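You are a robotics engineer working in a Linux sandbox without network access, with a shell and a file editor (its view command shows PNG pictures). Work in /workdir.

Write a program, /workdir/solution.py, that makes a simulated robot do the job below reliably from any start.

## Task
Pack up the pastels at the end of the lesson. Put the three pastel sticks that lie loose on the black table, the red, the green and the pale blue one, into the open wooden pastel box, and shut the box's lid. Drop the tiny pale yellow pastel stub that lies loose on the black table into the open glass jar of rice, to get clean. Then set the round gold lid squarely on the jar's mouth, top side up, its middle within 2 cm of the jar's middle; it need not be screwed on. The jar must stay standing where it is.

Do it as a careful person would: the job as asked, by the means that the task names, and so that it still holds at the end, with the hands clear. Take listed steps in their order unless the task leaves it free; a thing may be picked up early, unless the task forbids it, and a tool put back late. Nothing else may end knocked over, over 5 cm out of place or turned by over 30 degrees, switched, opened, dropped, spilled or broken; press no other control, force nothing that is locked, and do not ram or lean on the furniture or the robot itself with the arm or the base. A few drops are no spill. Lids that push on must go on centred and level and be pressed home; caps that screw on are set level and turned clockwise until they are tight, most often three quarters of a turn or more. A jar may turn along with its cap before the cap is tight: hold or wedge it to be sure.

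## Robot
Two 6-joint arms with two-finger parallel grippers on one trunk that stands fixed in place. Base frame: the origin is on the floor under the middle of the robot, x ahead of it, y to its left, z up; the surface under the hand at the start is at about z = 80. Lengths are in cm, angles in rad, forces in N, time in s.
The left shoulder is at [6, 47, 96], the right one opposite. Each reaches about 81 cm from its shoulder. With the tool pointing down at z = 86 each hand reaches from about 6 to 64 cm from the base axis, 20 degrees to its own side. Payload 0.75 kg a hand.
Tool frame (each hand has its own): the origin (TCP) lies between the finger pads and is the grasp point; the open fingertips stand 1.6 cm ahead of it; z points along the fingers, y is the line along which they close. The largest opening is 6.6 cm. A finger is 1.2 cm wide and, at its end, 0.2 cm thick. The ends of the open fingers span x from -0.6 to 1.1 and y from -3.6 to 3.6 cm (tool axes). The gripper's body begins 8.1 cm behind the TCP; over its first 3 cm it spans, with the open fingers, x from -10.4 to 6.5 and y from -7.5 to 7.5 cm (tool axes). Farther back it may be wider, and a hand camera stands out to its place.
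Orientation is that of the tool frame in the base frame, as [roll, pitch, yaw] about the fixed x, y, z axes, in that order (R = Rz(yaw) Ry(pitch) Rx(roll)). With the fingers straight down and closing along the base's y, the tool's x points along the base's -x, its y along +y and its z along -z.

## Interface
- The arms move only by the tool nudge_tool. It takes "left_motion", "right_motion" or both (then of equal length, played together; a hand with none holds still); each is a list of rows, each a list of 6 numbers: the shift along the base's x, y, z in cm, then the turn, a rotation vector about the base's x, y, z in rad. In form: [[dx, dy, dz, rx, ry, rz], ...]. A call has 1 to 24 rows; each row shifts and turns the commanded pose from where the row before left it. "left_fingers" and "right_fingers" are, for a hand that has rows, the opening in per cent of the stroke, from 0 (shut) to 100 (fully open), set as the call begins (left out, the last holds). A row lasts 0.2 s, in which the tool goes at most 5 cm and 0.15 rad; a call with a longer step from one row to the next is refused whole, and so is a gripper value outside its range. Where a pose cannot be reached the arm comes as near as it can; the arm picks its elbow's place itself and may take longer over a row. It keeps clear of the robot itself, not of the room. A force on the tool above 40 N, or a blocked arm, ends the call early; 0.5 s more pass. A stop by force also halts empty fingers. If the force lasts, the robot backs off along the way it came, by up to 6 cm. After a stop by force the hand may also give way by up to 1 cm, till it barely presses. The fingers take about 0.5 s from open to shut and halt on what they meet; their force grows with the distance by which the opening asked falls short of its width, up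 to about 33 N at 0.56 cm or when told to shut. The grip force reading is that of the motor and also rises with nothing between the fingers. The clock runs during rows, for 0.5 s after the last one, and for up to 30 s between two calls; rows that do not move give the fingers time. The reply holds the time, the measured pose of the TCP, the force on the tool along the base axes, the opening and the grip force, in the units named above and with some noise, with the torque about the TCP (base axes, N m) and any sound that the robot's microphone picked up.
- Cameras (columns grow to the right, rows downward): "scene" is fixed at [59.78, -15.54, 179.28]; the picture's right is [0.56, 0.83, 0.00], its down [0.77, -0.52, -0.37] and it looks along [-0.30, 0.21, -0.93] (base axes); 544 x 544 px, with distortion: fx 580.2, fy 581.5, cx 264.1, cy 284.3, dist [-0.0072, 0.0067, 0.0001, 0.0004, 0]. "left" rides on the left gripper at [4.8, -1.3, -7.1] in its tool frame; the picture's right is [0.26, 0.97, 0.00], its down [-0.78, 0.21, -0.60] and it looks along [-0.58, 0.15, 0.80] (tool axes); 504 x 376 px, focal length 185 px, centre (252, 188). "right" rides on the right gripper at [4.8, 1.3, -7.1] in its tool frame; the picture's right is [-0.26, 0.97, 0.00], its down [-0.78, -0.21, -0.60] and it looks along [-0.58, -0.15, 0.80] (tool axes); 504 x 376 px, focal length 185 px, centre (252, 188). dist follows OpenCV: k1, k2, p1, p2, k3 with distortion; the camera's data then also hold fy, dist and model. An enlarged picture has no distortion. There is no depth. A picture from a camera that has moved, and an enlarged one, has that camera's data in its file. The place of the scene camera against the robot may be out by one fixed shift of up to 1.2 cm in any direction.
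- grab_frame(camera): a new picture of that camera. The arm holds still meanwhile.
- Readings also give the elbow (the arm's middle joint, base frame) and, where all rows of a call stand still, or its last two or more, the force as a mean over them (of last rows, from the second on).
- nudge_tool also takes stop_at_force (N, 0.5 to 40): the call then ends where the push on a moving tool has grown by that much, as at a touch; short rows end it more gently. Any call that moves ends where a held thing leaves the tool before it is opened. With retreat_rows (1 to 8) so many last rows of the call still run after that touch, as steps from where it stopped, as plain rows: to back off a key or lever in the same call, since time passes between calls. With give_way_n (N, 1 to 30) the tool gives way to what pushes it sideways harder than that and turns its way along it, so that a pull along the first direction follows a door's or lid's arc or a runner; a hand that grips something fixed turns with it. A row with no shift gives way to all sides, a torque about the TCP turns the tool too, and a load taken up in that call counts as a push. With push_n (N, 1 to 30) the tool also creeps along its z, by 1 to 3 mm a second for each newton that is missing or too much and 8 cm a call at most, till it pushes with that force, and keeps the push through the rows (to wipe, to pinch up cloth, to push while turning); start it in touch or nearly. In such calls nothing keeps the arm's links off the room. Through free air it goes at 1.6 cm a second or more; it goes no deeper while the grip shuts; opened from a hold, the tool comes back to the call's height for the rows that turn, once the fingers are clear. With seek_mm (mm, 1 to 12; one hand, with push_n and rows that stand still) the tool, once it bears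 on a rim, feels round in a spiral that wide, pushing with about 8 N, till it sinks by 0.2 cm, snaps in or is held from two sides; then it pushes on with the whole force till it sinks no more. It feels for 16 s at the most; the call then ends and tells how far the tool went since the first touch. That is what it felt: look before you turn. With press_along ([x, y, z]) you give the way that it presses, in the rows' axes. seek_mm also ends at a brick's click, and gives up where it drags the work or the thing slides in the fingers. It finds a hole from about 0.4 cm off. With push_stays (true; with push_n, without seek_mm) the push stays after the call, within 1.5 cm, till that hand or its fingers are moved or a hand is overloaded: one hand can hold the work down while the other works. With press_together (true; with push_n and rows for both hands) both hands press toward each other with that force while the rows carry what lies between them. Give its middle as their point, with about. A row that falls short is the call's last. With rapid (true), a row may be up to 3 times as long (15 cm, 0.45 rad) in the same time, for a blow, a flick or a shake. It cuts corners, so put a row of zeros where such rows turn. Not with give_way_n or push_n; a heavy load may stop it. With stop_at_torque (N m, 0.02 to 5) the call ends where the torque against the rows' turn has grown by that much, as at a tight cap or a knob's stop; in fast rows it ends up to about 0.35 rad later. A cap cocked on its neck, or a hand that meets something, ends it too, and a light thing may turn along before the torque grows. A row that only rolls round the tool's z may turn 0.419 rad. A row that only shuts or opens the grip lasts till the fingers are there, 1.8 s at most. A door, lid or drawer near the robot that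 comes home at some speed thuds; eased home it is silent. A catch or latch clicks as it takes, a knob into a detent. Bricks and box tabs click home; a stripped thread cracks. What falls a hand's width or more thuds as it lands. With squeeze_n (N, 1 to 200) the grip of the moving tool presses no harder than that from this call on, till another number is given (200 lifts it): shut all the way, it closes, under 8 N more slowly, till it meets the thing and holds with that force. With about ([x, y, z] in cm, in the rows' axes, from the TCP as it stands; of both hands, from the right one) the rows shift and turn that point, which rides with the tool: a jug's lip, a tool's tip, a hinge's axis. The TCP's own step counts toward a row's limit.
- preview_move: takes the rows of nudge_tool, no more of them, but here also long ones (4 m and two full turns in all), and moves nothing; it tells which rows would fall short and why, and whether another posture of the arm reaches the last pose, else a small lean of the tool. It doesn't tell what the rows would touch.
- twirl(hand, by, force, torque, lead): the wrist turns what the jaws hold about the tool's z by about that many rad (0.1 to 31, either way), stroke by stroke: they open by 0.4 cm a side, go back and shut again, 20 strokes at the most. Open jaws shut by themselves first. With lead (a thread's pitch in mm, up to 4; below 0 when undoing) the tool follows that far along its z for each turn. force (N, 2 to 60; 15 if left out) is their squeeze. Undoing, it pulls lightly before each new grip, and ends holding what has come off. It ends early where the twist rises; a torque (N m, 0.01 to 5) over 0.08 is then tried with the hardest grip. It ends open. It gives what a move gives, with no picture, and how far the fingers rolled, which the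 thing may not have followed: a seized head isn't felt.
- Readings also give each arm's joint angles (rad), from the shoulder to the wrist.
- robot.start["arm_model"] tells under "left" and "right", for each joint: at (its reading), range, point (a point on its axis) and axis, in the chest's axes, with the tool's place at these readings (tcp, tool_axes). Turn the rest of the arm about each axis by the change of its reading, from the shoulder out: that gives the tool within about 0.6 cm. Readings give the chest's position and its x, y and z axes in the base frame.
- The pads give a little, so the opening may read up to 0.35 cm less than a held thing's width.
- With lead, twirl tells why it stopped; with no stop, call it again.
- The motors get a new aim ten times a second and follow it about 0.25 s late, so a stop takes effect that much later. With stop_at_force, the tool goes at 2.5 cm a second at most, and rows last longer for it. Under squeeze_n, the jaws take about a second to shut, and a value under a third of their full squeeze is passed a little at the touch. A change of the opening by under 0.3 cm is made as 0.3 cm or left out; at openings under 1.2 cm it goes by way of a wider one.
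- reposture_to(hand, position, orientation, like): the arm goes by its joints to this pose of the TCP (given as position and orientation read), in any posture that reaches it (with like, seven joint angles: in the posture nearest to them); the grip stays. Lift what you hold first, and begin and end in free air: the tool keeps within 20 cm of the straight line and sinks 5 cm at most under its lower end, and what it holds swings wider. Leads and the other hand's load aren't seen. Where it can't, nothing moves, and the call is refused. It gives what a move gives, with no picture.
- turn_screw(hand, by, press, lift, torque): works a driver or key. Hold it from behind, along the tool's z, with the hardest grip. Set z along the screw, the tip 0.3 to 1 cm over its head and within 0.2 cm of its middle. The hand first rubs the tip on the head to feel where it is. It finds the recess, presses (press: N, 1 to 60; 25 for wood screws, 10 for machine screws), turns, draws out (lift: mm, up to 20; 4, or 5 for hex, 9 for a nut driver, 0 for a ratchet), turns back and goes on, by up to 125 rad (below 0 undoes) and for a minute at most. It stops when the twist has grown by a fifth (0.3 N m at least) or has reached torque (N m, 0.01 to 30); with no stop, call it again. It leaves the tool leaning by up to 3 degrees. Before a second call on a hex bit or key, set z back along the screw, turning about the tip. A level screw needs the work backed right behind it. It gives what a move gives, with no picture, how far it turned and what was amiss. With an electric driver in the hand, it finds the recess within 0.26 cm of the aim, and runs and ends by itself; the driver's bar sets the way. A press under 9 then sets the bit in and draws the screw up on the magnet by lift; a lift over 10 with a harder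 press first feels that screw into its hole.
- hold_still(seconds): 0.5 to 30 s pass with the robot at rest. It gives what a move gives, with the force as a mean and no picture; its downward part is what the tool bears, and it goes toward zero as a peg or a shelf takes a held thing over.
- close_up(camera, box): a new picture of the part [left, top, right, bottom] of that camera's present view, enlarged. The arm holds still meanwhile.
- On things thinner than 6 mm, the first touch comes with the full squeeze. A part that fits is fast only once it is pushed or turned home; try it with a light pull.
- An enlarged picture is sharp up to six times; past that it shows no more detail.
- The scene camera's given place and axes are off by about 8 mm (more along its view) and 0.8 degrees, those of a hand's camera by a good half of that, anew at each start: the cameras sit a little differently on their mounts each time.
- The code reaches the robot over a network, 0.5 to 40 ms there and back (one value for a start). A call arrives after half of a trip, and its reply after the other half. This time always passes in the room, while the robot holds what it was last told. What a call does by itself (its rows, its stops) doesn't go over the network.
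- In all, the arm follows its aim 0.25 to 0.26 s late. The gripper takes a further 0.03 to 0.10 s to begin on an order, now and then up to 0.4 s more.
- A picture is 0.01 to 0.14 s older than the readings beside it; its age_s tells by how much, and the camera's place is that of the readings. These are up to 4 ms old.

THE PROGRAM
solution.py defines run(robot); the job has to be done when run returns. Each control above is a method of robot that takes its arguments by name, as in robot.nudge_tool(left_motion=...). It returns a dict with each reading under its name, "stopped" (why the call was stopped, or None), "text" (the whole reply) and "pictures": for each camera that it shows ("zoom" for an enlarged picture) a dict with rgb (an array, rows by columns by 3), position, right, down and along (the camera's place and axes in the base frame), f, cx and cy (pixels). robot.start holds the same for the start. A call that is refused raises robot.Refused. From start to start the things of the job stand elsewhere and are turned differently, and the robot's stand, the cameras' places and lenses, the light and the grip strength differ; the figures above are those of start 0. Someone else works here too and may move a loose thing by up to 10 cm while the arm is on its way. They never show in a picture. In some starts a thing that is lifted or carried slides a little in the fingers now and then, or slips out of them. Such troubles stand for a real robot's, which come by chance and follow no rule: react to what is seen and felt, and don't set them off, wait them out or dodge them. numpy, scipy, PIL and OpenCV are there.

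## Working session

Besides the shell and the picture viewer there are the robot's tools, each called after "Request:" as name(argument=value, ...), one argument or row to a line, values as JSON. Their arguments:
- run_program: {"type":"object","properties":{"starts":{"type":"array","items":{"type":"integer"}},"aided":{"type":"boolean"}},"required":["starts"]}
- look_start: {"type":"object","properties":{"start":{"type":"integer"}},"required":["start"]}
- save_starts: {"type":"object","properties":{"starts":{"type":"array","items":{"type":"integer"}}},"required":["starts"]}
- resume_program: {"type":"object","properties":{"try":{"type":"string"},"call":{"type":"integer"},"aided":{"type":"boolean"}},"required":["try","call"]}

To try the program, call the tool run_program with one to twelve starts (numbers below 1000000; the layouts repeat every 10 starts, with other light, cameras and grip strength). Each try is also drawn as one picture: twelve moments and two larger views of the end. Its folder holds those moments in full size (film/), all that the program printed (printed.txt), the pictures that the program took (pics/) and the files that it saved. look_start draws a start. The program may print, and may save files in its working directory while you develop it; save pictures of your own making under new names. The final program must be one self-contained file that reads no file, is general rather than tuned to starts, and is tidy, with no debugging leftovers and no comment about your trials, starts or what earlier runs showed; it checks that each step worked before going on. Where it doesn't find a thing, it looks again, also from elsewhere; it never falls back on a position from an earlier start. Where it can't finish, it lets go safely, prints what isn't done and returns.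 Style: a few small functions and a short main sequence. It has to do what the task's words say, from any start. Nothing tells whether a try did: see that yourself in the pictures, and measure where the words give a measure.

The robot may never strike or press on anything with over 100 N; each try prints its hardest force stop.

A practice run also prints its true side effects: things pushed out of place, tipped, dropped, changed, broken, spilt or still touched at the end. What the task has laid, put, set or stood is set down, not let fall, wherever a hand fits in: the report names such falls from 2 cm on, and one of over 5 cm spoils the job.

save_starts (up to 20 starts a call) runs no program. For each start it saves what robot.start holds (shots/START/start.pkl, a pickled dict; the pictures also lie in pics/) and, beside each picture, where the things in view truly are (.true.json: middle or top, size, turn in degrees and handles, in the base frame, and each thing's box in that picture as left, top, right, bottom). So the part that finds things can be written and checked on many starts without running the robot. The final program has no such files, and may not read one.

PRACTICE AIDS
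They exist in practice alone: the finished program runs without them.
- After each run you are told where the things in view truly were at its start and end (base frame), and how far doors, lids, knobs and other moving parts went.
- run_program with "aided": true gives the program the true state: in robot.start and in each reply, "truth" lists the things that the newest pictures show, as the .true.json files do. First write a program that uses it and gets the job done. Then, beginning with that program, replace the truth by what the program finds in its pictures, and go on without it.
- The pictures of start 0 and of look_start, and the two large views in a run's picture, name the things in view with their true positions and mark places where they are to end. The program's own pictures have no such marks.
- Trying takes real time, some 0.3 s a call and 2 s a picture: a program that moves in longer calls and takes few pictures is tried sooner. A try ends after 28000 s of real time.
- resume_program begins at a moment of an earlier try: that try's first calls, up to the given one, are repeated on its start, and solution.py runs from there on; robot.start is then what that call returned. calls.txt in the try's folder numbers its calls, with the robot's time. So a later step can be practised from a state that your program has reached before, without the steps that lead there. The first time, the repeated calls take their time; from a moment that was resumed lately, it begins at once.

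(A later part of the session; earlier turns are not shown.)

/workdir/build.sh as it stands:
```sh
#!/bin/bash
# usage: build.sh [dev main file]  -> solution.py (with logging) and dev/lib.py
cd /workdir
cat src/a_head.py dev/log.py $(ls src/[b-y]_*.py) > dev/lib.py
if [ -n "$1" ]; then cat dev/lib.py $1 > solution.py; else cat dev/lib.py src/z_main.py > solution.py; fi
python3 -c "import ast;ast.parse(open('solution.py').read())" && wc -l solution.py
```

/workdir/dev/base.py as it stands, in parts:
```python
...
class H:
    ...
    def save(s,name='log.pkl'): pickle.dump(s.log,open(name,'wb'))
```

Request:
run_program(
  starts=[4100,4211,4322,4433,4544,4655,4766,4877,4988,5099,51234,777777],
)

```text
start 4100: the program ran to its end; ended at 283 s after 228 calls; force stops 0; side effects: none; picture: runs/025_start4100/film.png
truly, at the start (base frame, cm): scarlet pastel middle [36.9, 20.1, 80.6], turned 109.0 degrees; wooden pastel box middle [40.0, 2.0, 81.1], turned -90.0 degrees; leaf green pastel middle [41.2, 33.3, 80.6], turned 87.0 degrees; sky blue pastel middle [28.1, 11.0, 80.7], turned 174.0 degrees; pastel box lid middle [51.9, 2.0, 90.5], turned to 104.0 degrees (shut 0.0, open 104.0); butter pastel stub middle [34.0, -20.4, 80.7], turned -31.0 degrees; rice jar middle [42.6, -19.3, 86.4], turned -21.0 degrees; jar lid middle [40.0, -31.0, 80.7], turned -90.0 degrees; lemon pastel middle [35.7, 9.4, 81.5], turned 3.0 degrees; gold pastel middle [36.3, 5.5, 81.4], turned 2.0 degrees; white pastel middle [36.0, 12.9, 81.5], turned -1.0 degrees; ochre pastel middle [36.0, 2.1, 81.5], turned -1.0 degrees; rose pastel middle [35.8, -8.9, 81.4], turned 1.0 degrees; crimson pastel middle [36.0, -5.2, 81.4], turned 0.0 degrees; cobalt pastel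 middle [43.8, 9.2, 81.4], turned 2.0 degrees; turquoise pastel middle [44.1, 5.6, 81.4], turned -2.0 degrees
truly, at the end (base frame, cm): wooden pastel box middle [40.0, 2.0, 81.1], turned -90.0 degrees; pastel box lid middle [39.9, 2.0, 83.3], turned to -0.0 degrees (shut 0.0, open 104.0); butter pastel stub middle [42.4, -19.4, 83.2], turned -47.0 degrees; rice jar middle [42.7, -19.5, 86.4], turned -21.0 degrees; jar lid middle [42.7, -19.5, 92.7], turned -92.0 degrees; cream pastel middle [53.8, -47.4, 80.7], turned -52.0 degrees
truly, parts that move: pastel box lid turns from 0 (shut) to 104 (open) degrees: 104 at the start, -0 to 104 on the way, -0 at the end; fixative pump slides from 0 (shut) to 6 (open) mm: -0 at the start, -0 to -0 on the way, -0 at the end
All done.

start 4211: the program ran to its end; ended at 281 s after 231 calls; force stops 0; side effects: none; picture: runs/025_start4211/film.png
truly, at the start (base frame, cm): scarlet pastel middle [31.6, 21.7, 80.6], turned -32.0 degrees; wooden pastel box middle [40.0, 2.0, 81.1], turned -90.0 degrees; leaf green pastel middle [47.4, 26.6, 80.6], turned 82.0 degrees; sky blue pastel middle [29.1, 7.9, 80.7], turned 96.0 degrees; pastel box lid middle [51.9, 2.0, 90.5], turned to 104.0 degrees (shut 0.0, open 104.0); butter pastel stub middle [35.7, -24.7, 80.7], turned -166.0 degrees; rice jar middle [38.7, -18.4, 86.4], turned -8.0 degrees; jar lid middle [40.0, -31.0, 80.7], turned -90.0 degrees; lemon pastel middle [35.7, 9.4, 81.5], turned 3.0 degrees; rose pastel middle [35.8, -8.9, 81.4], turned 1.0 degrees; white pastel middle [36.0, 12.9, 81.5], turned -1.0 degrees; gold pastel middle [36.3, 5.5, 81.4], turned 2.0 degrees; ochre pastel middle [36.0, 2.1, 81.5], turned -1.0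 degrees; crimson pastel middle [36.0, -5.2, 81.4], turned 0.0 degrees; ash grey pastel middle [44.1, -8.9, 81.4], turned 2.0 degrees; cobalt pastel middle [43.8, 9.2, 81.4], turned 2.0 degrees
truly, at the end (base frame, cm): wooden pastel box middle [39.8, 2.3, 81.1], turned -90.0 degrees; pastel box lid middle [39.7, 2.3, 83.3], turned to -0.0 degrees (shut 0.0, open 104.0); butter pastel stub middle [38.0, -19.2, 83.2], turned 159.0 degrees; rice jar middle [38.4, -18.7, 86.4], turned -8.0 degrees; jar lid middle [38.4, -18.7, 92.7], turned -100.0 degrees; cream pastel middle [53.8, -47.4, 80.7], turned -52.0 degrees
truly, parts that move: pastel box lid turns from 0 (shut) to 104 (open) degrees: 104 at the start, -0 to 104 on the way, -0 at the end; fixative pump slides from 0 (shut) to 6 (open) mm: -0 at the start, -0 to -0 on the way, -0 at the end
All done.

start 4322: the program ran to its end; ended at 292 s after 226 calls; force stops 0; side effects: none; picture: runs/025_start4322/film.png
truly, at the start (base frame, cm): scarlet pastel middle [38.9, 37.1, 80.6], turned 19.0 degrees; wooden pastel box middle [45.0, 12.0, 81.1], turned -90.0 degrees; leaf green pastel middle [48.6, 41.0, 80.6], turned -49.0 degrees; sky blue pastel middle [31.4, 23.0, 80.7], turned 89.0 degrees; pastel box lid middle [56.9, 12.0, 90.5], turned to 104.0 degrees (shut 0.0, open 104.0); butter pastel stub middle [50.8, -15.1, 80.7], turned -82.0 degrees; rice jar middle [43.1, -7.7, 86.4], turned -90.0 degrees; jar lid middle [45.0, -21.0, 80.7], turned -90.0 degrees; lemon pastel middle [40.7, 19.4, 81.5], turned 3.0 degrees; white pastel middle [41.0, 22.9, 81.5], turned -1.0 degrees; gold pastel middle [41.3, 15.5, 81.4], turned 2.0 degrees; ochre pastel middle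 [41.0, 12.1, 81.5], turned -1.0 degrees; crimson pastel middle [41.0, 4.8, 81.4], turned 0.0 degrees; cobalt pastel middle [48.8, 19.2, 81.4], turned 2.0 degrees; turquoise pastel middle [49.1, 15.6, 81.4], turned -2.0 degrees; rose pastel middle [40.8, 1.1, 81.4], turned 1.0 degrees
truly, at the end (base frame, cm): wooden pastel box middle [44.9, 12.1, 81.1], turned -90.0 degrees; pastel box lid middle [44.8, 12.1, 83.3], turned to -0.0 degrees (shut 0.0, open 104.0); butter pastel stub middle [43.1, -7.7, 83.2], turned -155.0 degrees; rice jar middle [43.1, -7.8, 86.4], turned -91.0 degrees; jar lid middle [43.1, -7.8, 92.7], turned -75.0 degrees
truly, parts that move: pastel box lid turns from 0 (shut) to 104 (open) degrees: 104 at the start, -0 to 104 on the way, -0 at the end; fixative pump slides from 0 (shut) to 6 (open) mm: -0 at the start, -0 to -0 on the way, -0 at the end
All done.

start 4433: the program ran to its end; ended at 289 s after 232 calls; force stops 0; side effects: none; picture: runs/025_start4433/film.png
truly, at the start (base frame, cm): scarlet pastel middle [36.3, 29.7, 80.6], turned -8.0 degrees; wooden pastel box middle [40.0, 12.0, 81.1], turned -90.0 degrees; leaf green pastel middle [38.1, 41.7, 80.6], turned -157.0 degrees; sky blue pastel middle [26.8, 13.7, 80.7], turned 53.0 degrees; pastel box lid middle [51.9, 12.0, 90.5], turned to 104.0 degrees (shut 0.0, open 104.0); butter pastel stub middle [27.3, -28.2, 80.7], turned -123.0 degrees; rice jar middle [33.2, -7.2, 86.4], turned -100.0 degrees; jar lid middle [40.0, -21.0, 80.7], turned -90.0 degrees; lemon pastel middle [35.7, 19.4, 81.5], turned 3.0 degrees; gold pastel middle [36.3, 15.5, 81.4], turned 2.0 degrees; white pastel middle [36.0, 22.9, 81.5], turned -1.0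 degrees; ochre pastel middle [36.0, 12.1, 81.5], turned -1.0 degrees; rose pastel middle [35.8, 1.1, 81.4], turned 1.0 degrees; cobalt pastel middle [43.8, 19.2, 81.4], turned 2.0 degrees; turquoise pastel middle [44.1, 15.6, 81.4], turned -2.0 degrees; crimson pastel middle [36.0, 4.8, 81.4], turned 0.0 degrees
truly, at the end (base frame, cm): wooden pastel box middle [39.9, 12.1, 81.1], turned -90.0 degrees; pastel box lid middle [39.8, 12.1, 83.3], turned to -0.0 degrees (shut 0.0, open 104.0); butter pastel stub middle [33.1, -7.3, 83.0], turned -119.0 degrees; rice jar middle [33.0, -7.2, 86.4], turned -100.0 degrees; jar lid middle [33.0, -7.2, 92.7], turned -61.0 degrees; cream pastel middle [53.8, -37.4, 80.7], turned -52.0 degrees
truly, parts that move: pastel box lid turns from 0 (shut) to 104 (open) degrees: 104 at the start, -0 to 104 on the way, -0 at the end; fixative pump slides from 0 (shut) to 6 (open) mm: -0 at the start, -0 to -0 on the way, -0 at the end
Trouble: the red stick is not where it was seen
All done.

start 4544: the program ran to its end; ended at 283 s after 234 calls; force stops 0; side effects: none; picture: runs/025_start4544/film.png
truly, at the start (base frame, cm): scarlet pastel middle [41.3, 23.9, 80.6], turned -30.0 degrees; wooden pastel box middle [40.0, -3.0, 81.1], turned -90.0 degrees; leaf green pastel middle [47.9, 18.7, 80.6], turned 6.0 degrees; sky blue pastel middle [24.6, 11.5, 80.7], turned -34.0 degrees; pastel box lid middle [51.9, -3.0, 90.5], turned to 104.0 degrees (shut 0.0, open 104.0); butter pastel stub middle [30.3, -34.1, 80.7], turned -72.0 degrees; rice jar middle [41.9, -25.3, 86.4], turned 162.0 degrees; jar lid middle [40.0, -36.0, 80.7], turned -90.0 degrees; white pastel middle [36.0, 7.9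, 81.5], turned -1.0 degrees; lemon pastel middle [35.7, 4.4, 81.5], turned 3.0 degrees; gold pastel middle [36.3, 0.5, 81.4], turned 2.0 degrees; ochre pastel middle [36.0, -2.9, 81.5], turned -1.0 degrees; rose pastel middle [35.8, -13.9, 81.4], turned 1.0 degrees; cobalt pastel middle [43.8, 4.2, 81.4], turned 2.0 degrees; crimson pastel middle [36.0, -10.2, 81.4], turned 0.0 degrees; ash grey pastel middle [44.1, -13.9, 81.4], turned 2.0 degrees
truly, at the end (base frame, cm): wooden pastel box middle [40.1, -3.2, 81.1], turned -90.0 degrees; pastel box lid middle [40.0, -3.2, 83.3], turned to -0.0 degrees (shut 0.0, open 104.0); butter pastel stub middle [41.6, -25.4, 83.2], turned -145.0 degrees; rice jar middle [41.7, -25.2, 86.4], turned 162.0 degrees; jar lid middle [41.7, -25.2, 92.7], turned 163.0 degrees; graphite stick middle [52.1, -29.1, 80.3], turned 122.0 degrees; cream pastel middle [53.8, -52.4, 80.7], turned -52.0 degrees; oak moulding sample middle [53.0, -24.5, 80.5], turned 108.0 degrees
truly, parts that move: pastel box lid turns from 0 (shut) to 104 (open) degrees: 104 at the start, -0 to 104 on the way, -0 at the end; fixative pump slides from 0 (shut) to 6 (open) mm: -0 at the start, -0 to -0 on the way, -0 at the end
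All done.

start 4655: the program ran to its end; ended at 285 s after 219 calls; force stops 0; side effects: none; picture: runs/025_start4655/film.png
truly, at the start (base frame, cm): scarlet pastel middle [31.4, 26.1, 80.6], turned 164.0 degrees; wooden pastel box middle [40.0, 7.0, 81.1], turned -90.0 degrees; leaf green pastel middle [42.2, 38.2, 80.6], turned -51.0 degrees; sky blue pastel middle [24.3, 19.3, 80.7], turned -63.0 degrees; pastel box lid middle [51.9, 7.0, 90.5], turned to 104.0 degrees (shut 0.0, open 104.0); butter pastel stub middle [37.0, -10.6, 80.7], turned -66.0 degrees; rice jar middle [40.2, -17.6, 86.4], turned 82.0 degrees; jar lid middle [40.0, -26.0, 80.7], turned -90.0 degrees; lemon pastel middle [35.7, 14.4, 81.5], turned 3.0 degrees; white pastel middle [36.0, 17.9, 81.5], turned -1.0 degrees; rose pastel middle [35.8, -3.9, 81.4], turned 1.0 degrees; gold pastel middle [36.3, 10.5, 81.4], turned 2.0 degrees; crimson pastel middle [36.0, -0.2, 81.4], turned 0.0 degrees; ochre pastel middle [36.0, 7.1, 81.5], turned -1.0 degrees; cobalt pastel middle [43.8, 14.2, 81.4], turned 2.0 degrees; turquoise pastel middle [44.1, 10.6, 81.4], turned -2.0 degrees
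truly, at the end (base frame, cm): wooden pastel box middle [40.0, 6.9, 81.1], turned -90.0 degrees; pastel box lid middle [39.9, 6.9, 83.3], turned to -0.0 degrees (shut 0.0, open 104.0); butter pastel stub middle [40.1, -17.8, 83.2], turned 164.0 degrees; rice jar middle [40.2, -17.8, 86.4], turned 82.0 degrees; jar lid middle [40.2, -17.8, 92.7], turned -150.0 degrees; cream pastel middle [53.8, -42.4, 80.7], turned -52.0 degrees
truly, parts that move: pastel box lid turns from 0 (shut) to 104 (open) degrees: 104 at the start, -0 to 104 on the way, -0 at the end; fixative pump slides from 0 (shut) to 6 (open) mm: -0 at the start, -0 to -0 on the way, -0 at the end
All done.

start 4766: the program ran to its end; ended at 298 s after 235 calls; force stops 0; side effects: none; picture: runs/025_start4766/film.png
truly, at the start (base frame, cm): scarlet pastel middle [36.6, 33.2, 80.6], turned -171.0 degrees; wooden pastel box middle [45.0, 7.0, 81.1], turned -90.0 degrees; leaf green pastel middle [45.9, 25.8, 80.6], turned -51.0 degrees; sky blue pastel middle [29.9, 17.3, 80.7], turned -37.0 degrees; pastel box lid middle [56.9, 7.0, 90.5], turned to 104.0 degrees (shut 0.0, open 104.0); butter pastel stub middle [33.6, -22.6, 80.7], turned -75.0 degrees; rice jar middle [46.9, -13.6, 86.4], turned 15.0 degrees; jar lid middle [45.0, -26.0, 80.7], turned -90.0 degrees; lemon pastel middle [40.7, 14.4, 81.5], turned 3.0 degrees; gold pastel middle [41.3, 10.5, 81.4], turned 2.0 degrees; ochre pastel middle [41.0, 7.1, 81.5], turned -1.0 degrees; rose pastel middle [40.8, -3.9, 81.4], turned 1.0 degrees; white pastel middle [41.0, 17.9, 81.5], turned -1.0 degrees; crimson pastel middle [41.0, -0.2, 81.4], turned 0.0 degrees; turquoise pastel middle [49.1, 10.6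, 81.4], turned -2.0 degrees; cobalt pastel middle [48.8, 14.2, 81.4], turned 2.0 degrees
truly, at the end (base frame, cm): wooden pastel box middle [45.0, 7.0, 81.1], turned -90.0 degrees; pastel box lid middle [44.9, 7.0, 83.3], turned to -0.0 degrees (shut 0.0, open 104.0); butter pastel stub middle [46.6, -13.6, 83.2], turned -162.0 degrees; rice jar middle [47.0, -13.7, 86.4], turned 15.0 degrees; jar lid middle [47.0, -13.7, 92.7], turned -90.0 degrees
truly, parts that move: pastel box lid turns from 0 (shut) to 104 (open) degrees: 104 at the start, -0 to 104 on the way, -0 at the end; fixative pump slides from 0 (shut) to 6 (open) mm: -0 at the start, -0 to -0 on the way, -0 at the end
All done.

start 4877: the program ran to its end; ended at 338 s after 287 calls; force stops 0; side effects: none; picture: runs/025_start4877/film.png
truly, at the start (base frame, cm): scarlet pastel middle [34.5, 26.4, 80.6], turned -15.0 degrees; wooden pastel box middle [45.0, 2.0, 81.1], turned -90.0 degrees; leaf green pastel middle [43.6, 19.8, 80.6], turned 94.0 degrees; sky blue pastel middle [29.8, 17.2, 80.7], turned 151.0 degrees; pastel box lid middle [56.9, 2.0, 90.5], turned to 104.0 degrees (shut 0.0, open 104.0); butter pastel stub middle [38.9, -35.3, 80.7], turned 19.0 degrees; rice jar middle [49.8, -17.1, 86.4], turned -96.0 degrees; jar lid middle [45.0, -31.0, 80.7], turned -90.0 degrees; lemon pastel middle [40.7, 9.4, 81.5], turned 3.0 degrees; gold pastel middle [41.3, 5.5, 81.4], turned 2.0 degrees; ochre pastel middle [41.0, 2.1, 81.5], turned -1.0 degrees; white pastel middle [41.0, 12.9, 81.5], turned -1.0 degrees; rose pastel middle [40.8, -8.9, 81.4], turned 1.0 degrees; crimson pastel middle [41.0, -5.2, 81.4], turned 0.0 degrees; cobalt pastel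 middle [48.8, 9.2, 81.4], turned 2.0 degrees; turquoise pastel middle [49.1, 5.6, 81.4], turned -2.0 degrees
truly, at the end (base frame, cm): wooden pastel box middle [45.2, 1.8, 81.1], turned -90.0 degrees; pastel box lid middle [45.1, 1.8, 83.3], turned to -0.0 degrees (shut 0.0, open 104.0); butter pastel stub middle [49.3, -17.1, 83.1], turned 154.0 degrees; rice jar middle [49.7, -17.1, 86.4], turned -97.0 degrees; jar lid middle [49.7, -17.1, 92.7], turned -102.0 degrees
truly, parts that move: pastel box lid turns from 0 (shut) to 104 (open) degrees: 104 at the start, -0 to 104 on the way, -0 at the end; fixative pump slides from 0 (shut) to 6 (open) mm: -0 at the start, -0 to -0 on the way, -0 at the end
All done.

start 4988: the program ran to its end; ended at 267 s after 217 calls; force stops 0; side effects: none; picture: runs/025_start4988/film.png
truly, at the start (base frame, cm): scarlet pastel middle [32.0, 34.0, 80.6], turned -20.0 degrees; wooden pastel box middle [40.0, 12.0, 81.1], turned -90.0 degrees; leaf green pastel middle [44.8, 43.8, 80.6], turned -95.0 degrees; sky blue pastel middle [30.0, 29.0, 80.7], turned 25.0 degrees; pastel box lid middle [51.9, 12.0, 90.5], turned to 104.0 degrees (shut 0.0, open 104.0); butter pastel stub middle [25.0, -10.9, 80.7], turned 53.0 degrees; rice jar middle [40.8, -8.0, 86.4], turned -42.0 degrees; jar lid middle [40.0, -21.0, 80.7], turned -90.0 degrees; white pastel middle [36.0, 22.9, 81.5], turned -1.0 degrees; lemon pastel middle [35.7, 19.4, 81.5], turned 3.0 degrees; gold pastel middle [36.3, 15.5, 81.4], turned 2.0 degrees; cobalt pastel middle [43.8, 19.2, 81.4], turned 2.0 degrees; ochre pastel middle [36.0, 12.1, 81.5], turned -1.0 degrees; turquoise pastel middle [44.1, 15.6, 81.4],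 turned -2.0 degrees; pine green pastel middle [44.2, 8.4, 81.4], turned -2.0 degrees; crimson pastel middle [36.0, 4.8, 81.4], turned 0.0 degrees
truly, at the end (base frame, cm): wooden pastel box middle [40.0, 11.9, 81.1], turned -90.0 degrees; pastel box lid middle [39.9, 11.9, 83.3], turned to -0.0 degrees (shut 0.0, open 104.0); butter pastel stub middle [40.9, -8.3, 83.2], turned -32.0 degrees; rice jar middle [40.7, -7.9, 86.4], turned -42.0 degrees; jar lid middle [40.7, -7.9, 92.7], turned -41.0 degrees; cream pastel middle [53.8, -37.4, 80.7], turned -52.0 degrees
truly, parts that move: pastel box lid turns from 0 (shut) to 104 (open) degrees: 104 at the start, -0 to 104 on the way, -0 at the end; fixative pump slides from 0 (shut) to 6 (open) mm: -0 at the start, -0 to -0 on the way, -0 at the end
All done.

start 5099: the program ran to its end; ended at 269 s after 207 calls; force stops 0; side effects: none; picture: runs/025_start5099/film.png
truly, at the start (base frame, cm): scarlet pastel middle [33.7, 29.9, 80.6], turned -41.0 degrees; wooden pastel box middle [40.0, 12.0, 81.1], turned -90.0 degrees; leaf green pastel middle [48.7, 37.9, 80.6], turned -101.0 degrees; sky blue pastel middle [24.5, 22.9, 80.7], turned 55.0 degrees; pastel box lid middle [51.9, 12.0, 90.5], turned to 104.0 degrees (shut 0.0, open 104.0); butter pastel stub middle [28.2, -23.3, 80.7], turned -111.0 degrees; rice jar middle [34.0, -11.2, 86.4], turned -132.0 degrees; jar lid middle [40.0, -21.0, 80.7], turned -90.0 degrees; rose pastel middle [35.8, 1.1, 81.4], turned 1.0 degrees; crimson pastel middle [36.0, 4.8, 81.4], turned 0.0 degrees; lemon pastel middle [35.7, 19.4, 81.5], turned 3.0 degrees; white pastel middle [36.0, 22.9, 81.5], turned -1.0 degrees; gold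 pastel middle [36.3, 15.5, 81.4], turned 2.0 degrees; ochre pastel middle [36.0, 12.1, 81.5], turned -1.0 degrees; ash grey pastel middle [44.1, 1.1, 81.4], turned 2.0 degrees; umber pastel middle [44.1, 4.6, 81.5], turned 3.0 degrees
truly, at the end (base frame, cm): wooden pastel box middle [39.9, 12.1, 81.1], turned -90.0 degrees; pastel box lid middle [39.9, 12.1, 83.3], turned to -0.0 degrees (shut 0.0, open 104.0); butter pastel stub middle [33.8, -11.5, 83.1], turned -18.0 degrees; rice jar middle [34.0, -11.3, 86.4], turned -132.0 degrees; jar lid middle [34.0, -11.3, 92.7], turned -104.0 degrees; cream pastel middle [53.8, -37.4, 80.7], turned -52.0 degrees
truly, parts that move: pastel box lid turns from 0 (shut) to 104 (open) degrees: 104 at the start, -0 to 104 on the way, -0 at the end; fixative pump slides from 0 (shut) to 6 (open) mm: -0 at the start, -0 to -0 on the way, -0 at the end
All done.

start 51234: the program ran to its end; ended at 382 s after 296 calls; force stops 4, the hardest at 40 N; side effects: none; picture: runs/025_start51234/film.png
truly, at the start (base frame, cm): scarlet pastel middle [41.3, 23.9, 80.6], turned -30.0 degrees; wooden pastel box middle [40.0, -3.0, 81.1], turned -90.0 degrees; leaf green pastel middle [47.9, 18.7, 80.6], turned 6.0 degrees; sky blue pastel middle [24.6, 11.5, 80.7], turned -34.0 degrees; pastel box lid middle [51.9, -3.0, 90.5], turned to 104.0 degrees (shut 0.0, open 104.0); butter pastel stub middle [30.3, -34.1, 80.7], turned -72.0 degrees; rice jar middle [41.9, -25.3, 86.4], turned 161.0 degrees; jar lid middle [40.0, -36.0, 80.7], turned -90.0 degrees; lemon pastel middle [35.7, 4.4, 81.5], turned 3.0 degrees; white pastel middle [36.0, 7.9, 81.5], turned -1.0 degrees; gold pastel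 middle [36.3, 0.5, 81.4], turned 2.0 degrees; ochre pastel middle [36.0, -2.9, 81.5], turned -1.0 degrees; cobalt pastel middle [43.8, 4.2, 81.4], turned 2.0 degrees; turquoise pastel middle [44.1, 0.6, 81.4], turned -2.0 degrees; rose pastel middle [35.8, -13.9, 81.4], turned 1.0 degrees; crimson pastel middle [36.0, -10.2, 81.4], turned 0.0 degrees
truly, at the end (base frame, cm): scarlet pastel middle [41.1, 24.0, 80.6], turned -30.0 degrees; wooden pastel box middle [40.0, -2.9, 81.1], turned -90.0 degrees; leaf green pastel middle [43.9, -2.7, 81.4], turned 2.0 degrees; sky blue pastel middle [43.9, 8.1, 81.5], turned -180.0 degrees; pastel box lid middle [51.9, -2.9, 90.5], turned to 104.0 degrees (shut 0.0, open 104.0); butter pastel stub middle [41.8, -25.3, 83.2], turned -155.0 degrees; rice jar middle [41.8, -25.3, 86.4], turned 162.0 degrees; jar lid middle [41.8, -25.3, 92.7], turned 4.0 degrees; cream pastel middle [53.8, -52.4, 80.7], turned -52.0 degrees; graphite stick middle [52.1, -29.1, 80.3], turned 122.0 degrees; rose pastel middle [35.8, -13.8, 81.4], turned 1.0 degrees; oak moulding sample middle [53.0, -24.5, 80.5], turned 108.0 degrees; white pastel middle [36.0, 8.0, 81.5], turned -2.0 degrees
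truly, parts that move: pastel box lid turns from 0 (shut) to 104 (open) degrees: 104 at the start, 104 to 104 on the way, 104 at the end
Trouble: the left arm was stopped: stopped in row 1 (left hand): the force on the tool passed its limit at 40 N (the readings are from after the stop); the commanded pose is now the measured one
Trouble: the left arm was stopped: stopped in row 1 (left hand): the force on the tool passed its limit at 40 N (the readings are from after the stop); the commanded pose is now the measured one
Trouble: the left arm was stopped: stopped in row 1 (left hand): the force on the tool passed its limit at 40 N (the readings are from after the stop); the commanded pose is now the measured one
Trouble: the left arm was stopped: stopped in row 1 (left hand): the force on the tool passed its limit at 40 N (the readings are from after the stop); the commanded pose is now the measured one
Not done: red stick in the box, box shut

start 777777: the program ran to its end; ended at 298 s after 241 calls; force stops 0; side effects: none; picture: runs/025_start777777/film.png
truly, at the start (base frame, cm): scarlet pastel middle [34.5, 26.4, 80.6], turned -15.0 degrees; wooden pastel box middle [45.0, 2.0, 81.1], turned -90.0 degrees; leaf green pastel middle [43.6, 19.8, 80.6], turned 94.0 degrees; sky blue pastel middle [29.8, 17.2, 80.7], turned 151.0 degrees; pastel box lid middle [56.9, 2.0, 90.5], turned to 104.0 degrees (shut 0.0, open 104.0); butter pastel stub middle [38.9, -35.3, 80.7], turned 19.0 degrees; rice jar middle [49.8, -17.1, 86.4], turned -96.0 degrees; jar lid middle [45.0, -31.0, 80.7], turned -90.0 degrees; rose pastel middle [40.8, -8.9, 81.4], turned 1.0 degrees; lemon pastel middle [40.7, 9.4, 81.5], turned 3.0 degrees; white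 pastel middle [41.0, 12.9, 81.5], turned -1.0 degrees; crimson pastel middle [41.0, -5.2, 81.4], turned 0.0 degrees; gold pastel middle [41.3, 5.5, 81.4], turned 2.0 degrees; ochre pastel middle [41.0, 2.1, 81.5], turned -1.0 degrees; ash grey pastel middle [49.1, -8.9, 81.4], turned 2.0 degrees; umber pastel middle [49.1, -5.4, 81.5], turned 3.0 degrees
truly, at the end (base frame, cm): wooden pastel box middle [45.0, 1.9, 81.1], turned -90.0 degrees; pastel box lid middle [44.9, 1.9, 83.3], turned to -0.0 degrees (shut 0.0, open 104.0); butter pastel stub middle [49.7, -17.1, 83.1], turned 33.0 degrees; rice jar middle [49.8, -17.1, 86.4], turned -96.0 degrees; jar lid middle [49.8, -17.1, 92.7], turned -104.0 degrees
truly, parts that move: pastel box lid turns from 0 (shut) to 104 (open) degrees: 104 at the start, -0 to 104 on the way, -0 at the end; fixative pump slides from 0 (shut) to 6 (open) mm: -0 at the start, -0 to -0 on the way, -0 at the end
All done.
```

```bash
cd /workdir/runs/025_start51234; ls; ls pics | head -80 | tr '\n' ' '; echo; cut -c1-260 calls.txt | sed -n 1,75p
```

```text
calls.txt
film
film.png
pics
printed.txt
solution.py
000_left.json 000_left.png 000_right.json 000_right.png 000_scene.json 000_scene.png 001_zoom.json 001_zoom.png 003_zoom.json 003_zoom.png 004_zoom.json 004_zoom.png 006_zoom.json 006_zoom.png 007_scene.json 007_scene.png 008_zoom.json 008_zoom.png 009_scene.json 009_scene.png 010_zoom.json 010_zoom.png 011_zoom.json 011_zoom.png 012_zoom.json 012_zoom.png 013_zoom.json 013_zoom.png 014_zoom.json 014_zoom.png 015_zoom.json 015_zoom.png 016_zoom.json 016_zoom.png 017_zoom.json 017_zoom.png 018_zoom.json 018_zoom.png 022_zoom.json 022_zoom.png 023_left.json 023_left.png 028_left.json 028_left.png 029_zoom.json 029_zoom.png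 031_left.json 031_left.png 032_zoom.json 032_zoom.png 052_scene.json 052_scene.png 053_zoom.json 053_zoom.png 054_zoom.json 054_zoom.png 055_zoom.json 055_zoom.png 056_zoom.json 056_zoom.png 057_zoom.json 057_zoom.png 058_zoom.json 058_zoom.png 059_zoom.json 059_zoom.png 060_zoom.json 060_zoom.png 061_zoom.json 061_zoom.png 066_left.json 066_left.png 076_scene.json 076_scene.png 077_zoom.json 077_zoom.png 078_zoom.json 078_zoom.png 079_zoom.json 079_zoom.png 
1 0.0 s close_up
2 2.6 s nudge_tool
3 2.6 s close_up
4 2.6 s close_up
5 4.6 s nudge_tool
6 4.6 s close_up
7 4.6 s grab_frame
8 6.9 s close_up
9 8.3 s grab_frame
10 10.6 s close_up
11 12.1 s close_up
12 12.1 s close_up
13 12.1 s close_up
14 12.1 s close_up
15 12.2 s close_up
16 12.2 s close_up
17 12.2 s close_up
18 12.2 s close_up
19 25.0 s nudge_tool
20 25.7 s nudge_tool
21 25.7 s close_up
22 28.5 s grab_frame
23 32.3 s nudge_tool
24 34.5 s nudge_tool
25 35.2 s nudge_tool
26 35.2 s grab_frame
27 35.7 s close_up
28 36.7 s nudge_tool
29 36.7 s grab_frame
30 37.2 s close_up
31 38.2 s nudge_tool
32 38.9 s nudge_tool
33 39.6 s nudge_tool
34 40.3 s nudge_tool
35 41.1 s nudge_tool
36 43.8 s nudge_tool
37 44.9 s nudge_tool
38 50.4 s nudge_tool
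39 52.9 s nudge_tool
40 54.0 s nudge_tool
41 55.7 s nudge_tool
42 61.2 s nudge_tool
43 62.5 s nudge_tool
44 63.2 s nudge_tool
45 63.2 s grab_frame
46 65.3 s close_up
47 66.8 s close_up
48 66.8 s close_up
49 66.9 s close_up
50 66.9 s close_up
51 66.9 s close_up
52 66.9 s close_up
53 67.0 s close_up
54 67.0 s close_up
55 82.6 s nudge_tool
56 83.7 s nudge_tool
57 84.5 s nudge_tool
58 84.5 s grab_frame
59 86.3 s nudge_tool
60 87.2 s nudge_tool
61 88.2 s nudge_tool
62 89.9 s nudge_tool
63 95.3 s nudge_tool
64 96.6 s nudge_tool
65 97.3 s nudge_tool
66 97.3 s grab_frame
67 99.5 s close_up
68 101.0 s close_up
69 101.0 s close_up
70 101.0 s close_up
71 101.1 s close_up
72 101.1 s close_up
73 101.1 s close_up
74 101.2 s close_up
75 101.2 s close_up
```

View /workdir/runs/025_start51234/film.png

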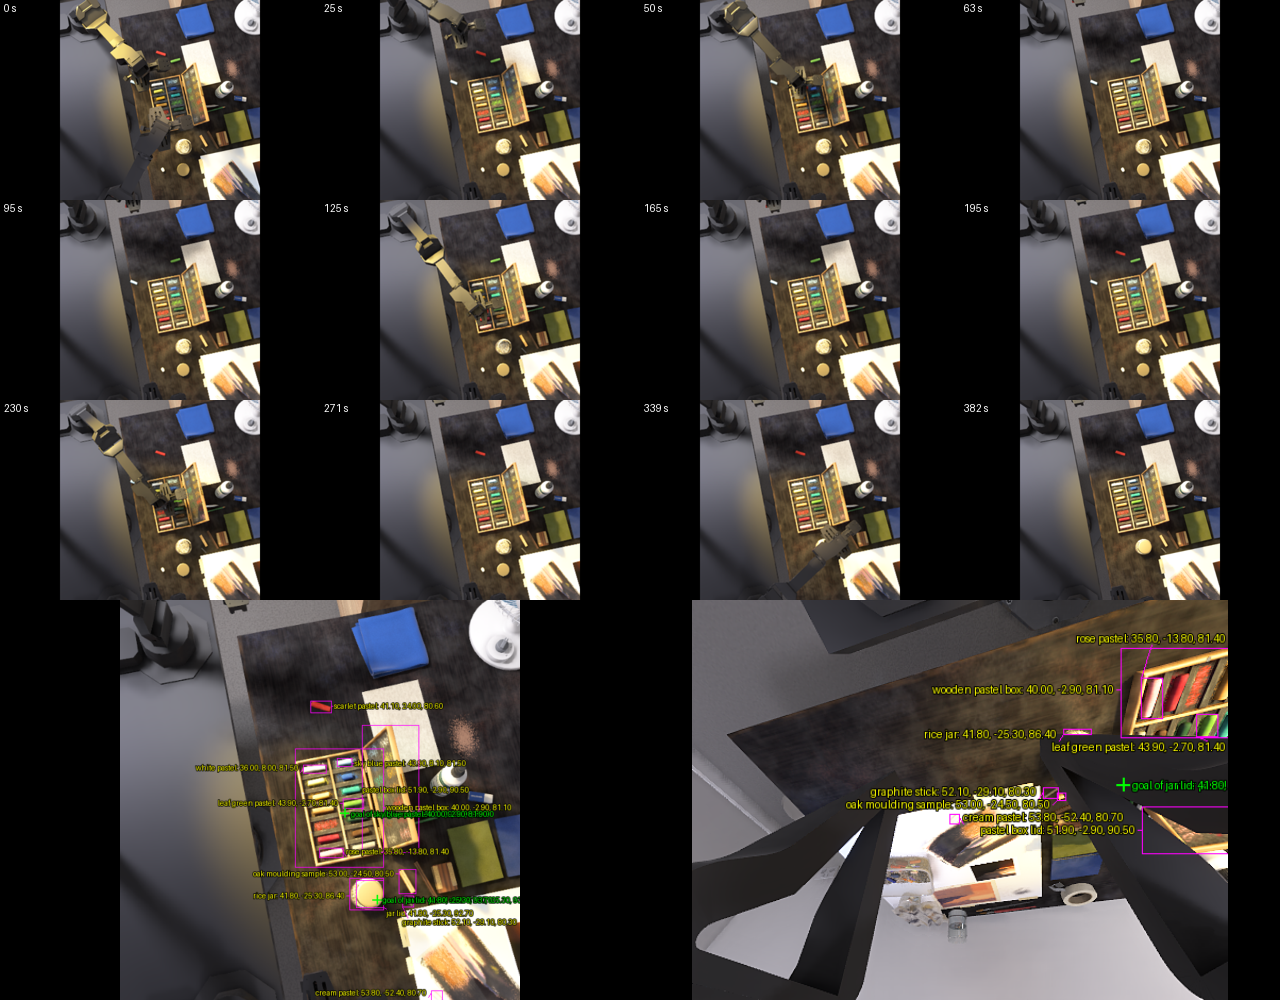

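```bash
cd /workdir; ./build.sh; cd runs/025_start51234; python3 - <<'EOF'
from PIL import Image
import glob
fs=['pics/031_left.png','pics/032_zoom.png','pics/066_left.png']+sorted(glob.glob('pics/0[89]*_left.png'))[:1]
print(fs)
ims=[Image.open(f).convert('RGB') for f in fs]
W=Image.new('RGB',(1008,752))
for i,im in enumerate(ims[:4]): W.paste(im.resize((504,376)),((i%2)*504,(i//2)*376))
W.save('/workdir/pics/f51234.png')
EOF
```

```text
1473 solution.py
['pics/031_left.png', 'pics/032_zoom.png', 'pics/066_left.png', 'pics/090_left.png']
```

Request:
run_program(
  starts=[51234,4433,4877],
  aided=true,
)

```text
start 51234: the program ran to its end; ended at 305 s after 264 calls; force stops 1, the hardest at 40 N; side effects: none; picture: runs/026_start51234/film.png
truly, at the start (base frame, cm): scarlet pastel middle [41.3, 23.9, 80.6], turned -30.0 degrees; wooden pastel box middle [40.0, -3.0, 81.1], turned -90.0 degrees; leaf green pastel middle [47.9, 18.7, 80.6], turned 6.0 degrees; sky blue pastel middle [24.6, 11.5, 80.7], turned -34.0 degrees; pastel box lid middle [51.9, -3.0, 90.5], turned to 104.0 degrees (shut 0.0, open 104.0); butter pastel stub middle [30.3, -34.1, 80.7], turned -72.0 degrees; rice jar middle [41.9, -25.3, 86.4], turned 161.0 degrees; jar lid middle [40.0, -36.0, 80.7], turned -90.0 degrees; lemon pastel middle [35.7, 4.4, 81.5], turned 3.0 degrees; white pastel middle [36.0, 7.9, 81.5], turned -1.0 degrees; gold pastel middle [36.3, 0.5, 81.4], turned 2.0 degrees; ochre pastel middle [36.0, -2.9, 81.5], turned -1.0 degrees; cobalt pastel middle [43.8, 4.2, 81.4], turned 2.0 degrees; turquoise pastel middle [44.1, 0.6, 81.4], turned -2.0 degrees; rose pastel middle [35.8, -13.9, 81.4], turned 1.0 degrees; crimson pastel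 middle [36.0, -10.2, 81.4], turned 0.0 degrees
truly, at the end (base frame, cm): wooden pastel box middle [40.0, -2.8, 81.1], turned -90.0 degrees; pastel box lid middle [39.9, -2.8, 83.3], turned to -0.0 degrees (shut 0.0, open 104.0); butter pastel stub middle [41.9, -25.2, 83.2], turned -150.0 degrees; rice jar middle [41.9, -25.3, 86.4], turned 162.0 degrees; jar lid middle [41.9, -25.3, 92.7], turned 163.0 degrees; cream pastel middle [53.8, -52.4, 80.7], turned -52.0 degrees; graphite stick middle [52.1, -29.1, 80.3], turned 122.0 degrees; oak moulding sample middle [53.0, -24.5, 80.5], turned 108.0 degrees
truly, parts that move: pastel box lid turns from 0 (shut) to 104 (open) degrees: 104 at the start, -0 to 104 on the way, -0 at the end; fixative pump slides from 0 (shut) to 6 (open) mm: -0 at the start, -0 to -0 on the way, -0 at the end
Trouble: the left arm was stopped: stopped in row 1 (left hand): the force on the tool passed its limit at 40 N (the readings are from after the stop); the commanded pose is now the measured one
All done.

start 4433: the program ran to its end; ended at 286 s after 243 calls; force stops 0; side effects: none; picture: runs/026_start4433/film.png
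truly, at the start (base frame, cm): scarlet pastel middle [36.3, 29.7, 80.6], turned -8.0 degrees; wooden pastel box middle [40.0, 12.0, 81.1], turned -90.0 degrees; leaf green pastel middle [38.1, 41.7, 80.6], turned -157.0 degrees; sky blue pastel middle [26.8, 13.7, 80.7], turned 53.0 degrees; pastel box lid middle [51.9, 12.0, 90.5], turned to 104.0 degrees (shut 0.0, open 104.0); butter pastel stub middle [27.3, -28.2, 80.7], turned -123.0 degrees; rice jar middle [33.2, -7.2, 86.4], turned -100.0 degrees; jar lid middle [40.0, -21.0, 80.7], turned -90.0 degrees; lemon pastel middle [35.7, 19.4, 81.5], turned 3.0 degrees; gold pastel middle [36.3, 15.5, 81.4], turned 2.0 degrees; white pastel middle [36.0, 22.9, 81.5], turned -1.0 degrees; ochre pastel middle [36.0, 12.1, 81.5], turned -1.0 degrees; rose pastel middle [35.8, 1.1, 81.4], turned 1.0 degrees; cobalt pastel middle [43.8, 19.2, 81.4], turned 2.0 degrees; turquoise pastel middle [44.1, 15.6, 81.4], turned -2.0 degrees; crimson pastel middle [36.0, 4.8, 81.4], turned 0.0 degrees
truly, at the end (base frame, cm): wooden pastel box middle [40.0, 12.0, 81.1], turned -90.0 degrees; pastel box lid middle [39.9, 12.0, 83.3], turned to -0.0 degrees (shut 0.0, open 104.0); butter pastel stub middle [32.9, -7.4, 83.2], turned -116.0 degrees; rice jar middle [32.9, -7.1, 86.4], turned -100.0 degrees; jar lid middle [32.9, -7.1, 92.7], turned -61.0 degrees; cream pastel middle [53.8, -37.4, 80.7], turned -52.0 degrees
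truly, parts that move: pastel box lid turns from 0 (shut) to 104 (open) degrees: 104 at the start, -0 to 104 on the way, -0 at the end; fixative pump slides from 0 (shut) to 6 (open) mm: -0 at the start, -0 to -0 on the way, -0 at the end
Trouble: the red stick is not where it was seen
All done.

start 4877: the program ran to its end; ended at 280 s after 235 calls; force stops 0; side effects: none; picture: runs/026_start4877/film.png
truly, at the start (base frame, cm): scarlet pastel middle [34.5, 26.4, 80.6], turned -15.0 degrees; wooden pastel box middle [45.0, 2.0, 81.1], turned -90.0 degrees; leaf green pastel middle [43.6, 19.8, 80.6], turned 94.0 degrees; sky blue pastel middle [29.8, 17.2, 80.7], turned 151.0 degrees; pastel box lid middle [56.9, 2.0, 90.5], turned to 104.0 degrees (shut 0.0, open 104.0); butter pastel stub middle [38.9, -35.3, 80.7], turned 19.0 degrees; rice jar middle [49.8, -17.1, 86.4], turned -96.0 degrees; jar lid middle [45.0, -31.0, 80.7], turned -90.0 degrees; lemon pastel middle [40.7, 9.4, 81.5], turned 3.0 degrees; gold pastel middle [41.3, 5.5, 81.4], turned 2.0 degrees; ochre pastel middle [41.0, 2.1, 81.5], turned -1.0 degrees; white pastel middle [41.0, 12.9, 81.5], turned -1.0 degrees; rose pastel middle [40.8, -8.9, 81.4], turned 1.0 degrees; crimson pastel middle [41.0, -5.2, 81.4], turned 0.0 degrees; cobalt pastel middle [48.8, 9.2, 81.4], turned 2.0 degrees; turquoise pastel middle [49.1, 5.6, 81.4], turned -2.0 degrees
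truly, at the end (base frame, cm): wooden pastel box middle [45.0, 2.0, 81.1], turned -90.0 degrees; pastel box lid middle [44.9, 2.0, 83.3], turned to -0.0 degrees (shut 0.0, open 104.0); butter pastel stub middle [49.7, -17.5, 83.3], turned 156.0 degrees; rice jar middle [49.6, -17.2, 86.4], turned -96.0 degrees; jar lid middle [49.6, -17.2, 92.7], turned -104.0 degrees
truly, parts that move: pastel box lid turns from 0 (shut) to 104 (open) degrees: 104 at the start, -0 to 104 on the way, -0 at the end; fixative pump slides from 0 (shut) to 6 (open) mm: -0 at the start, -0 to -0 on the way, -0 at the end
All done.
```

```bash
cd /workdir; grep -n -B22 -A22 "TROUBLE" runs/026_start51234/log.txt | cut -c1-230; echo ======; grep -n -B22 -A16 "TROUBLE" runs/026_start4433/log.txt | cut -c1-230; ls runs/026_start4433/*.pkl | head -30 | tr '\n' ' '
```

```text
23-  look left [38.48 25.86 83.29] shift [-1.86  1.53 -0.16] turn [ 1.79 -0.73 -1.55] new [-0.02  0.05  0.02] [ 0.1  -0.16  0.1 ] area 267
24-   move [39.46 25.38 81.88] err [ 0.03  0.02 -0.03] [-0.42 -0.1   0.11] [-11.2, 6.2, 2.6]
25-   move [39.46 25.38 81.35] err [ 0.19 -0.02  0.11] [-0.2  -0.15  0.12] [-11.7, 7.7, 2.4]
26-   move [39.46 25.38 80.96] err [ 0.2  -0.04  0.04] [ 0.12 -0.14  0.14] [3.2, -2.4, 5.6]
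27-   move [39.46 25.38 80.5 ] err [-0.06  0.08 -0.08] [ 0.12 -0.14  0.14] [3.7, -0.7, 6.1]
28-   move [39.46 25.38 80.28] err [-0.2   0.02 -0.12] [ 0.03  0.26 -0.32] [-12.4, 7.1, 4.3]
29-   lower left -0.12 pressed 0
30-   grip left 0 -> 1.33 10.2
31-   move [39.46 25.38 83.78] err [-0.2   0.02 -0.16] [-0.21  0.06 -0.19] [-0.9, 1.1, -10.4]
32-  travel left t 41.2 [33.83 -5.28 84.48] height 86.0 fold 1 gap 2.11 rows 33
33-   arrived [ 0.11 -0.01  0.25]
34-   move [33.83 -5.28 84.48] err [-0.    0.54 -2.2 ] [1.98 0.39 0.01] [17.3, -35.6, -2.1]
35-  look left [33.16 -4.69 81.88] shift [-1.79  1.48 -0.42] turn [ 1.57 -1.82 -0.68] new [-0.67  0.06 -0.4 ] [ 0.22 -0.22 -0.19] area 111
36-   box agreement 0.68
37-   move [33.83 -5.28 82.98] err [-0.12  0.27 -0.38] [0.42 0.17 0.03] [-10.2, 20.4, -1.0]
38-   move [33.83 -5.28 82.98] err [ 0.07 -0.29  0.33] [-0.47 -0.01  0.02] [-16.0, 32.6, -2.0]
39-   move [33.83 -5.28 82.98] err [ 0.06 -0.14 -0.01] [-0.08  0.11  0.01] [14.9, -32.7, -1.7]
40-  look left [33.85 -5.43 82.87] shift [-1.83  1.47 -0.53] turn [ 1.87 -2.09 -0.56] new [-0.04 -0.03 -0.09] [ 0.34 -0.3  -0.  ] area 131
41-   move [33.83 -5.28 82.38] err [-0.15  0.09 -0.38] [ 0.01 -0.21 -0.21] [15.8, -35.4, -1.9]
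42-   move [33.83 -5.28 82.38] err [-0.2   0.25 -0.27] [0.1  0.46 0.24] [-3.7, 6.3, -1.1]
43-   move [33.83 -5.28 82.38] err [ 0.11 -0.12  0.77] [-0.35 -0.    0.39] [-14.4, 32.3, -1.8]
44-   TEXT 56.2 stopped in row 1 (left hand): the force on the tool passed its limit at 40 N (the readings are from after the stop); the commanded pose is now the measured one [33.93 -5.43 82.62] []
45:TROUBLE the left arm was stopped: stopped in row 1 (left hand): the force on the tool passed its limit at 40 N (the readings are from after the stop); the commanded pose is now the measured one
46-  travel left t 57.9 [ 24.  42. 109.] height 84.5 fold 0 gap 5.33 rows 27
47-   arrived [ 0.   -0.14 -0.91]
48-   move [ 24.  42. 109.] err [-0.35  0.13 -0.55] [0.35 1.51 0.15] [9.9, -1.8, 8.5]
49-box [37.85 -1.64 80.  ] -0.29 cam [ 26.97 -24.07 217.64] 0.83
50-found red stick None None None
51-found green stick [ 7.93 21.78  0.68] -175.6 0.19
52-found blue stick [-15.48  14.71   0.68] 141.27 1.54
53-found stub [ -9.66 -30.95   0.68] 105.29 0.32
54-found lid [  0.02 -32.88   1.5 ] 0.0 0.1
55-found jar [  1.94 -22.37  11.35] 0.0 0.43
56-  travel left t 65.1 [33.83 -5.28 84.48] height 84.5 fold 0 gap 2.11 rows 27
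57-   arrived [-0.21  0.11 -0.54]
58-   move [33.83 -5.28 84.48] err [-0.05 -0.05  0.07] [-0.41 -0.1  -0.2 ] [-15.5, 33.2, -2.1]
59-  look left [33.74 -5.33 84.51] shift [-1.83  1.46 -0.5 ] turn [ 1.88 -2.05 -0.56] new [-0.05 -0.01 -0.02] [ 0.21 -0.14 -0.06] area 161
60-   box agreement 0.77
61-   move [33.83 -5.28 82.98] err [ 0.03  0.08 -0.06] [0.39 0.17 0.13] [1.9, -7.0, 6.2]
62-  look left [33.9  -5.17 82.89] shift [-1.79  1.48 -0.53] turn [ 1.92 -2.2  -0.53] new [ 0.01 -0.   -0.04] [ 0.2  -0.27  0.05] area 130
63-   move [33.83 -5.28 82.38] err [-0.07  0.23 -0.64] [ 0.67  0.42 -0.06] [15.5, -34.8, -1.6]
64-   move [33.83 -5.28 82.38] err [ 0.04  0.13 -0.37] [0.14 0.07 0.37] [1.4, -3.4, -6.7]
65-   move [33.83 -5.28 82.38] err [ 0.17 -0.23  0.54] [-0.9  -0.45  0.07] [-0.4, 2.4, -6.1]
66-   move [33.83 -5.28 82.38] err [-0.05  0.06  0.25] [-0.01 -0.03 -0.08] [-14.4, 29.6, -0.8]
67-   move [33.83 -5.28 82.38] err [-0.04  0.05  0.18] [0.05 0.02 0.05] [-13.5, 30.4, -0.2]
======
1-   move [ 24.  42. 109.] err [-0.09 -0.16 -0.11] [0.09 0.   0.02] [8.6, -3.0, 6.7]
2-   move [ 24. -42. 109.] err [-0.09  0.27 -0.17] [ 0.21  0.11 -0.02] [9.5, 3.0, 7.5]
3-box [41.27 13.06 80.  ] -0.66 cam [ 60.35  -6.22 184.56] 0.81
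4-found red stick [-3.71 17.79  0.68] 170.3 0.07
5-found green stick [-1.84 29.84  0.68] -157.39 1.08
6-found blue stick [-13.25   1.72   0.68] 51.82 1.53
7-found stub [-12.79 -40.25   0.68] 54.82 1.15
8-found lid [ -0.03 -33.05   1.5 ] 0.0 0.09
9-found jar [ -6.89 -19.17  11.35] 0.0 0.46
10-slots {'red stick': (-1, -1), 'green stick': (1, 0), 'blue stick': (1, 3)}
11-plan red stick left 15 350.3 3.2 -0.66 cost 3.27
12-  travel left t 2.0 [34.58 40.14 99.  ] height 84.5 fold 0 gap 17.28 rows 9
13-   arrived [-0.25  0.27 -0.36]
14-   move [34.58 40.14 99.  ] err [-0.01  0.18 -0.23] [0.21 0.29 0.02] [-10.1, 3.7, -6.1]
15-calibrate left [0.1  0.53 0.2 ] 0.67
16-  look left [36.13 41.39 98.74] shift [ 1.56  1.07 -0.03] turn [-1.71  0.95 -0.2 ] new [ 1.56  1.07 -0.03] [-1.71  0.95 -0.2 ] area 551
17-   grip left 3.2 -> 3.21 0.0
18-  travel left t 27.1 [36.23 31.16 86.28] height 84.5 fold 0 gap 4.79 rows 10
19-   arrived [-0.23  0.18 -0.15]
20-   move [36.23 31.16 86.28] err [-0.13  0.1  -0.19] [ 0.29 -0.02  0.19] [-7.8, 3.2, 1.5]
21-  look left [36.19 31.85 85.9 ] shift [ 1.45  1.73 -0.28] turn [-0.35  0.97  0.82] new [ 0.07  0.59 -0.19] [-0.02  0.46  0.51] area 292
22:TROUBLE the red stick is not where it was seen
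23-  travel left t 32.6 [ 24.  42. 109.] height 84.5 fold 0 gap 8.04 rows 11
24-   arrived [ 0.1  -0.16  0.86]
25-   move [ 24.  42. 109.] err [ 0.1  -0.04  0.52] [-0.39 -0.67 -0.04] [3.0, -1.6, 6.1]
26-box [41.28 13.08 80.  ] -0.66 cam [ 60.35  -6.22 184.56] 0.81
27-found red stick [-3.73 17.78  0.68] 170.51 0.2
28-found green stick [-1.83 29.83  0.68] -157.44 1.0
29-found blue stick [-13.26   1.71   0.68] 51.81 1.66
30-found stub [-12.81 -40.27   0.68] 55.84 1.16
31-found lid [ -0.05 -33.07   1.5 ] 0.0 0.09
32-found jar [ -6.89 -19.18  11.35] 0.0 0.46
33-plan red stick left 15 350.51 3.2 -0.66 cost 3.24
34-   grip left 3.2 -> 3.21 0.1
35-  travel left t 48.6 [36.22 31.15 86.28] height 84.5 fold 0 gap 4.79 rows 12
36-   arrived [-0.16  0.13  0.33]
37-   move [36.22 31.15 86.28] err [-0.07  0.04 -0.03] [-0.14  0.07 -0.13] [-9.0, 6.3, 1.6]
38-  look left [36.19 31.19 86.26] shift [ 1.48  1.72 -0.27] turn [-0.35  1.04  0.99] new [ 0.04 -0.    0.01] [-0.01  0.06  0.19] area 299
runs/026_start4433/notes.pkl runs/026_start4433/v001_box.pkl runs/026_start4433/v002_tile.pkl runs/026_start4433/v003_tile.pkl runs/026_start4433/v004_tile.pkl runs/026_start4433/v005_tile.pkl runs/026_start4433/v006_tile.pkl runs/026_start4433/v007_tile.pkl runs/026_start4433/v008_tile.pkl runs/026_start4433/v009_tile.pkl runs/026_start4433/v010_look.pkl runs/026_start4433/v011_look.pkl runs/026_start4433/v012_redstick.pkl runs/026_start4433/v013_whole.pkl runs/026_start4433/v014_box.pkl runs/026_start4433/v015_tile.pkl runs/026_start4433/v016_tile.pkl runs/026_start4433/v017_tile.pkl runs/026_start4433/v018_tile.pkl runs/026_start4433/v019_tile.pkl runs/026_start4433/v020_tile.pkl runs/026_start4433/v021_tile.pkl runs/026_start4433/v022_tile.pkl runs/026_start4433/v023_look.pkl runs/026_start4433/v024_redstick.pkl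 runs/026_start4433/v025_whole.pkl runs/026_start4433/v026_look.pkl runs/026_start4433/v027_redstick.pkl runs/026_start4433/v028_whole.pkl runs/026_start4433/v029_gripped.pkl 
```

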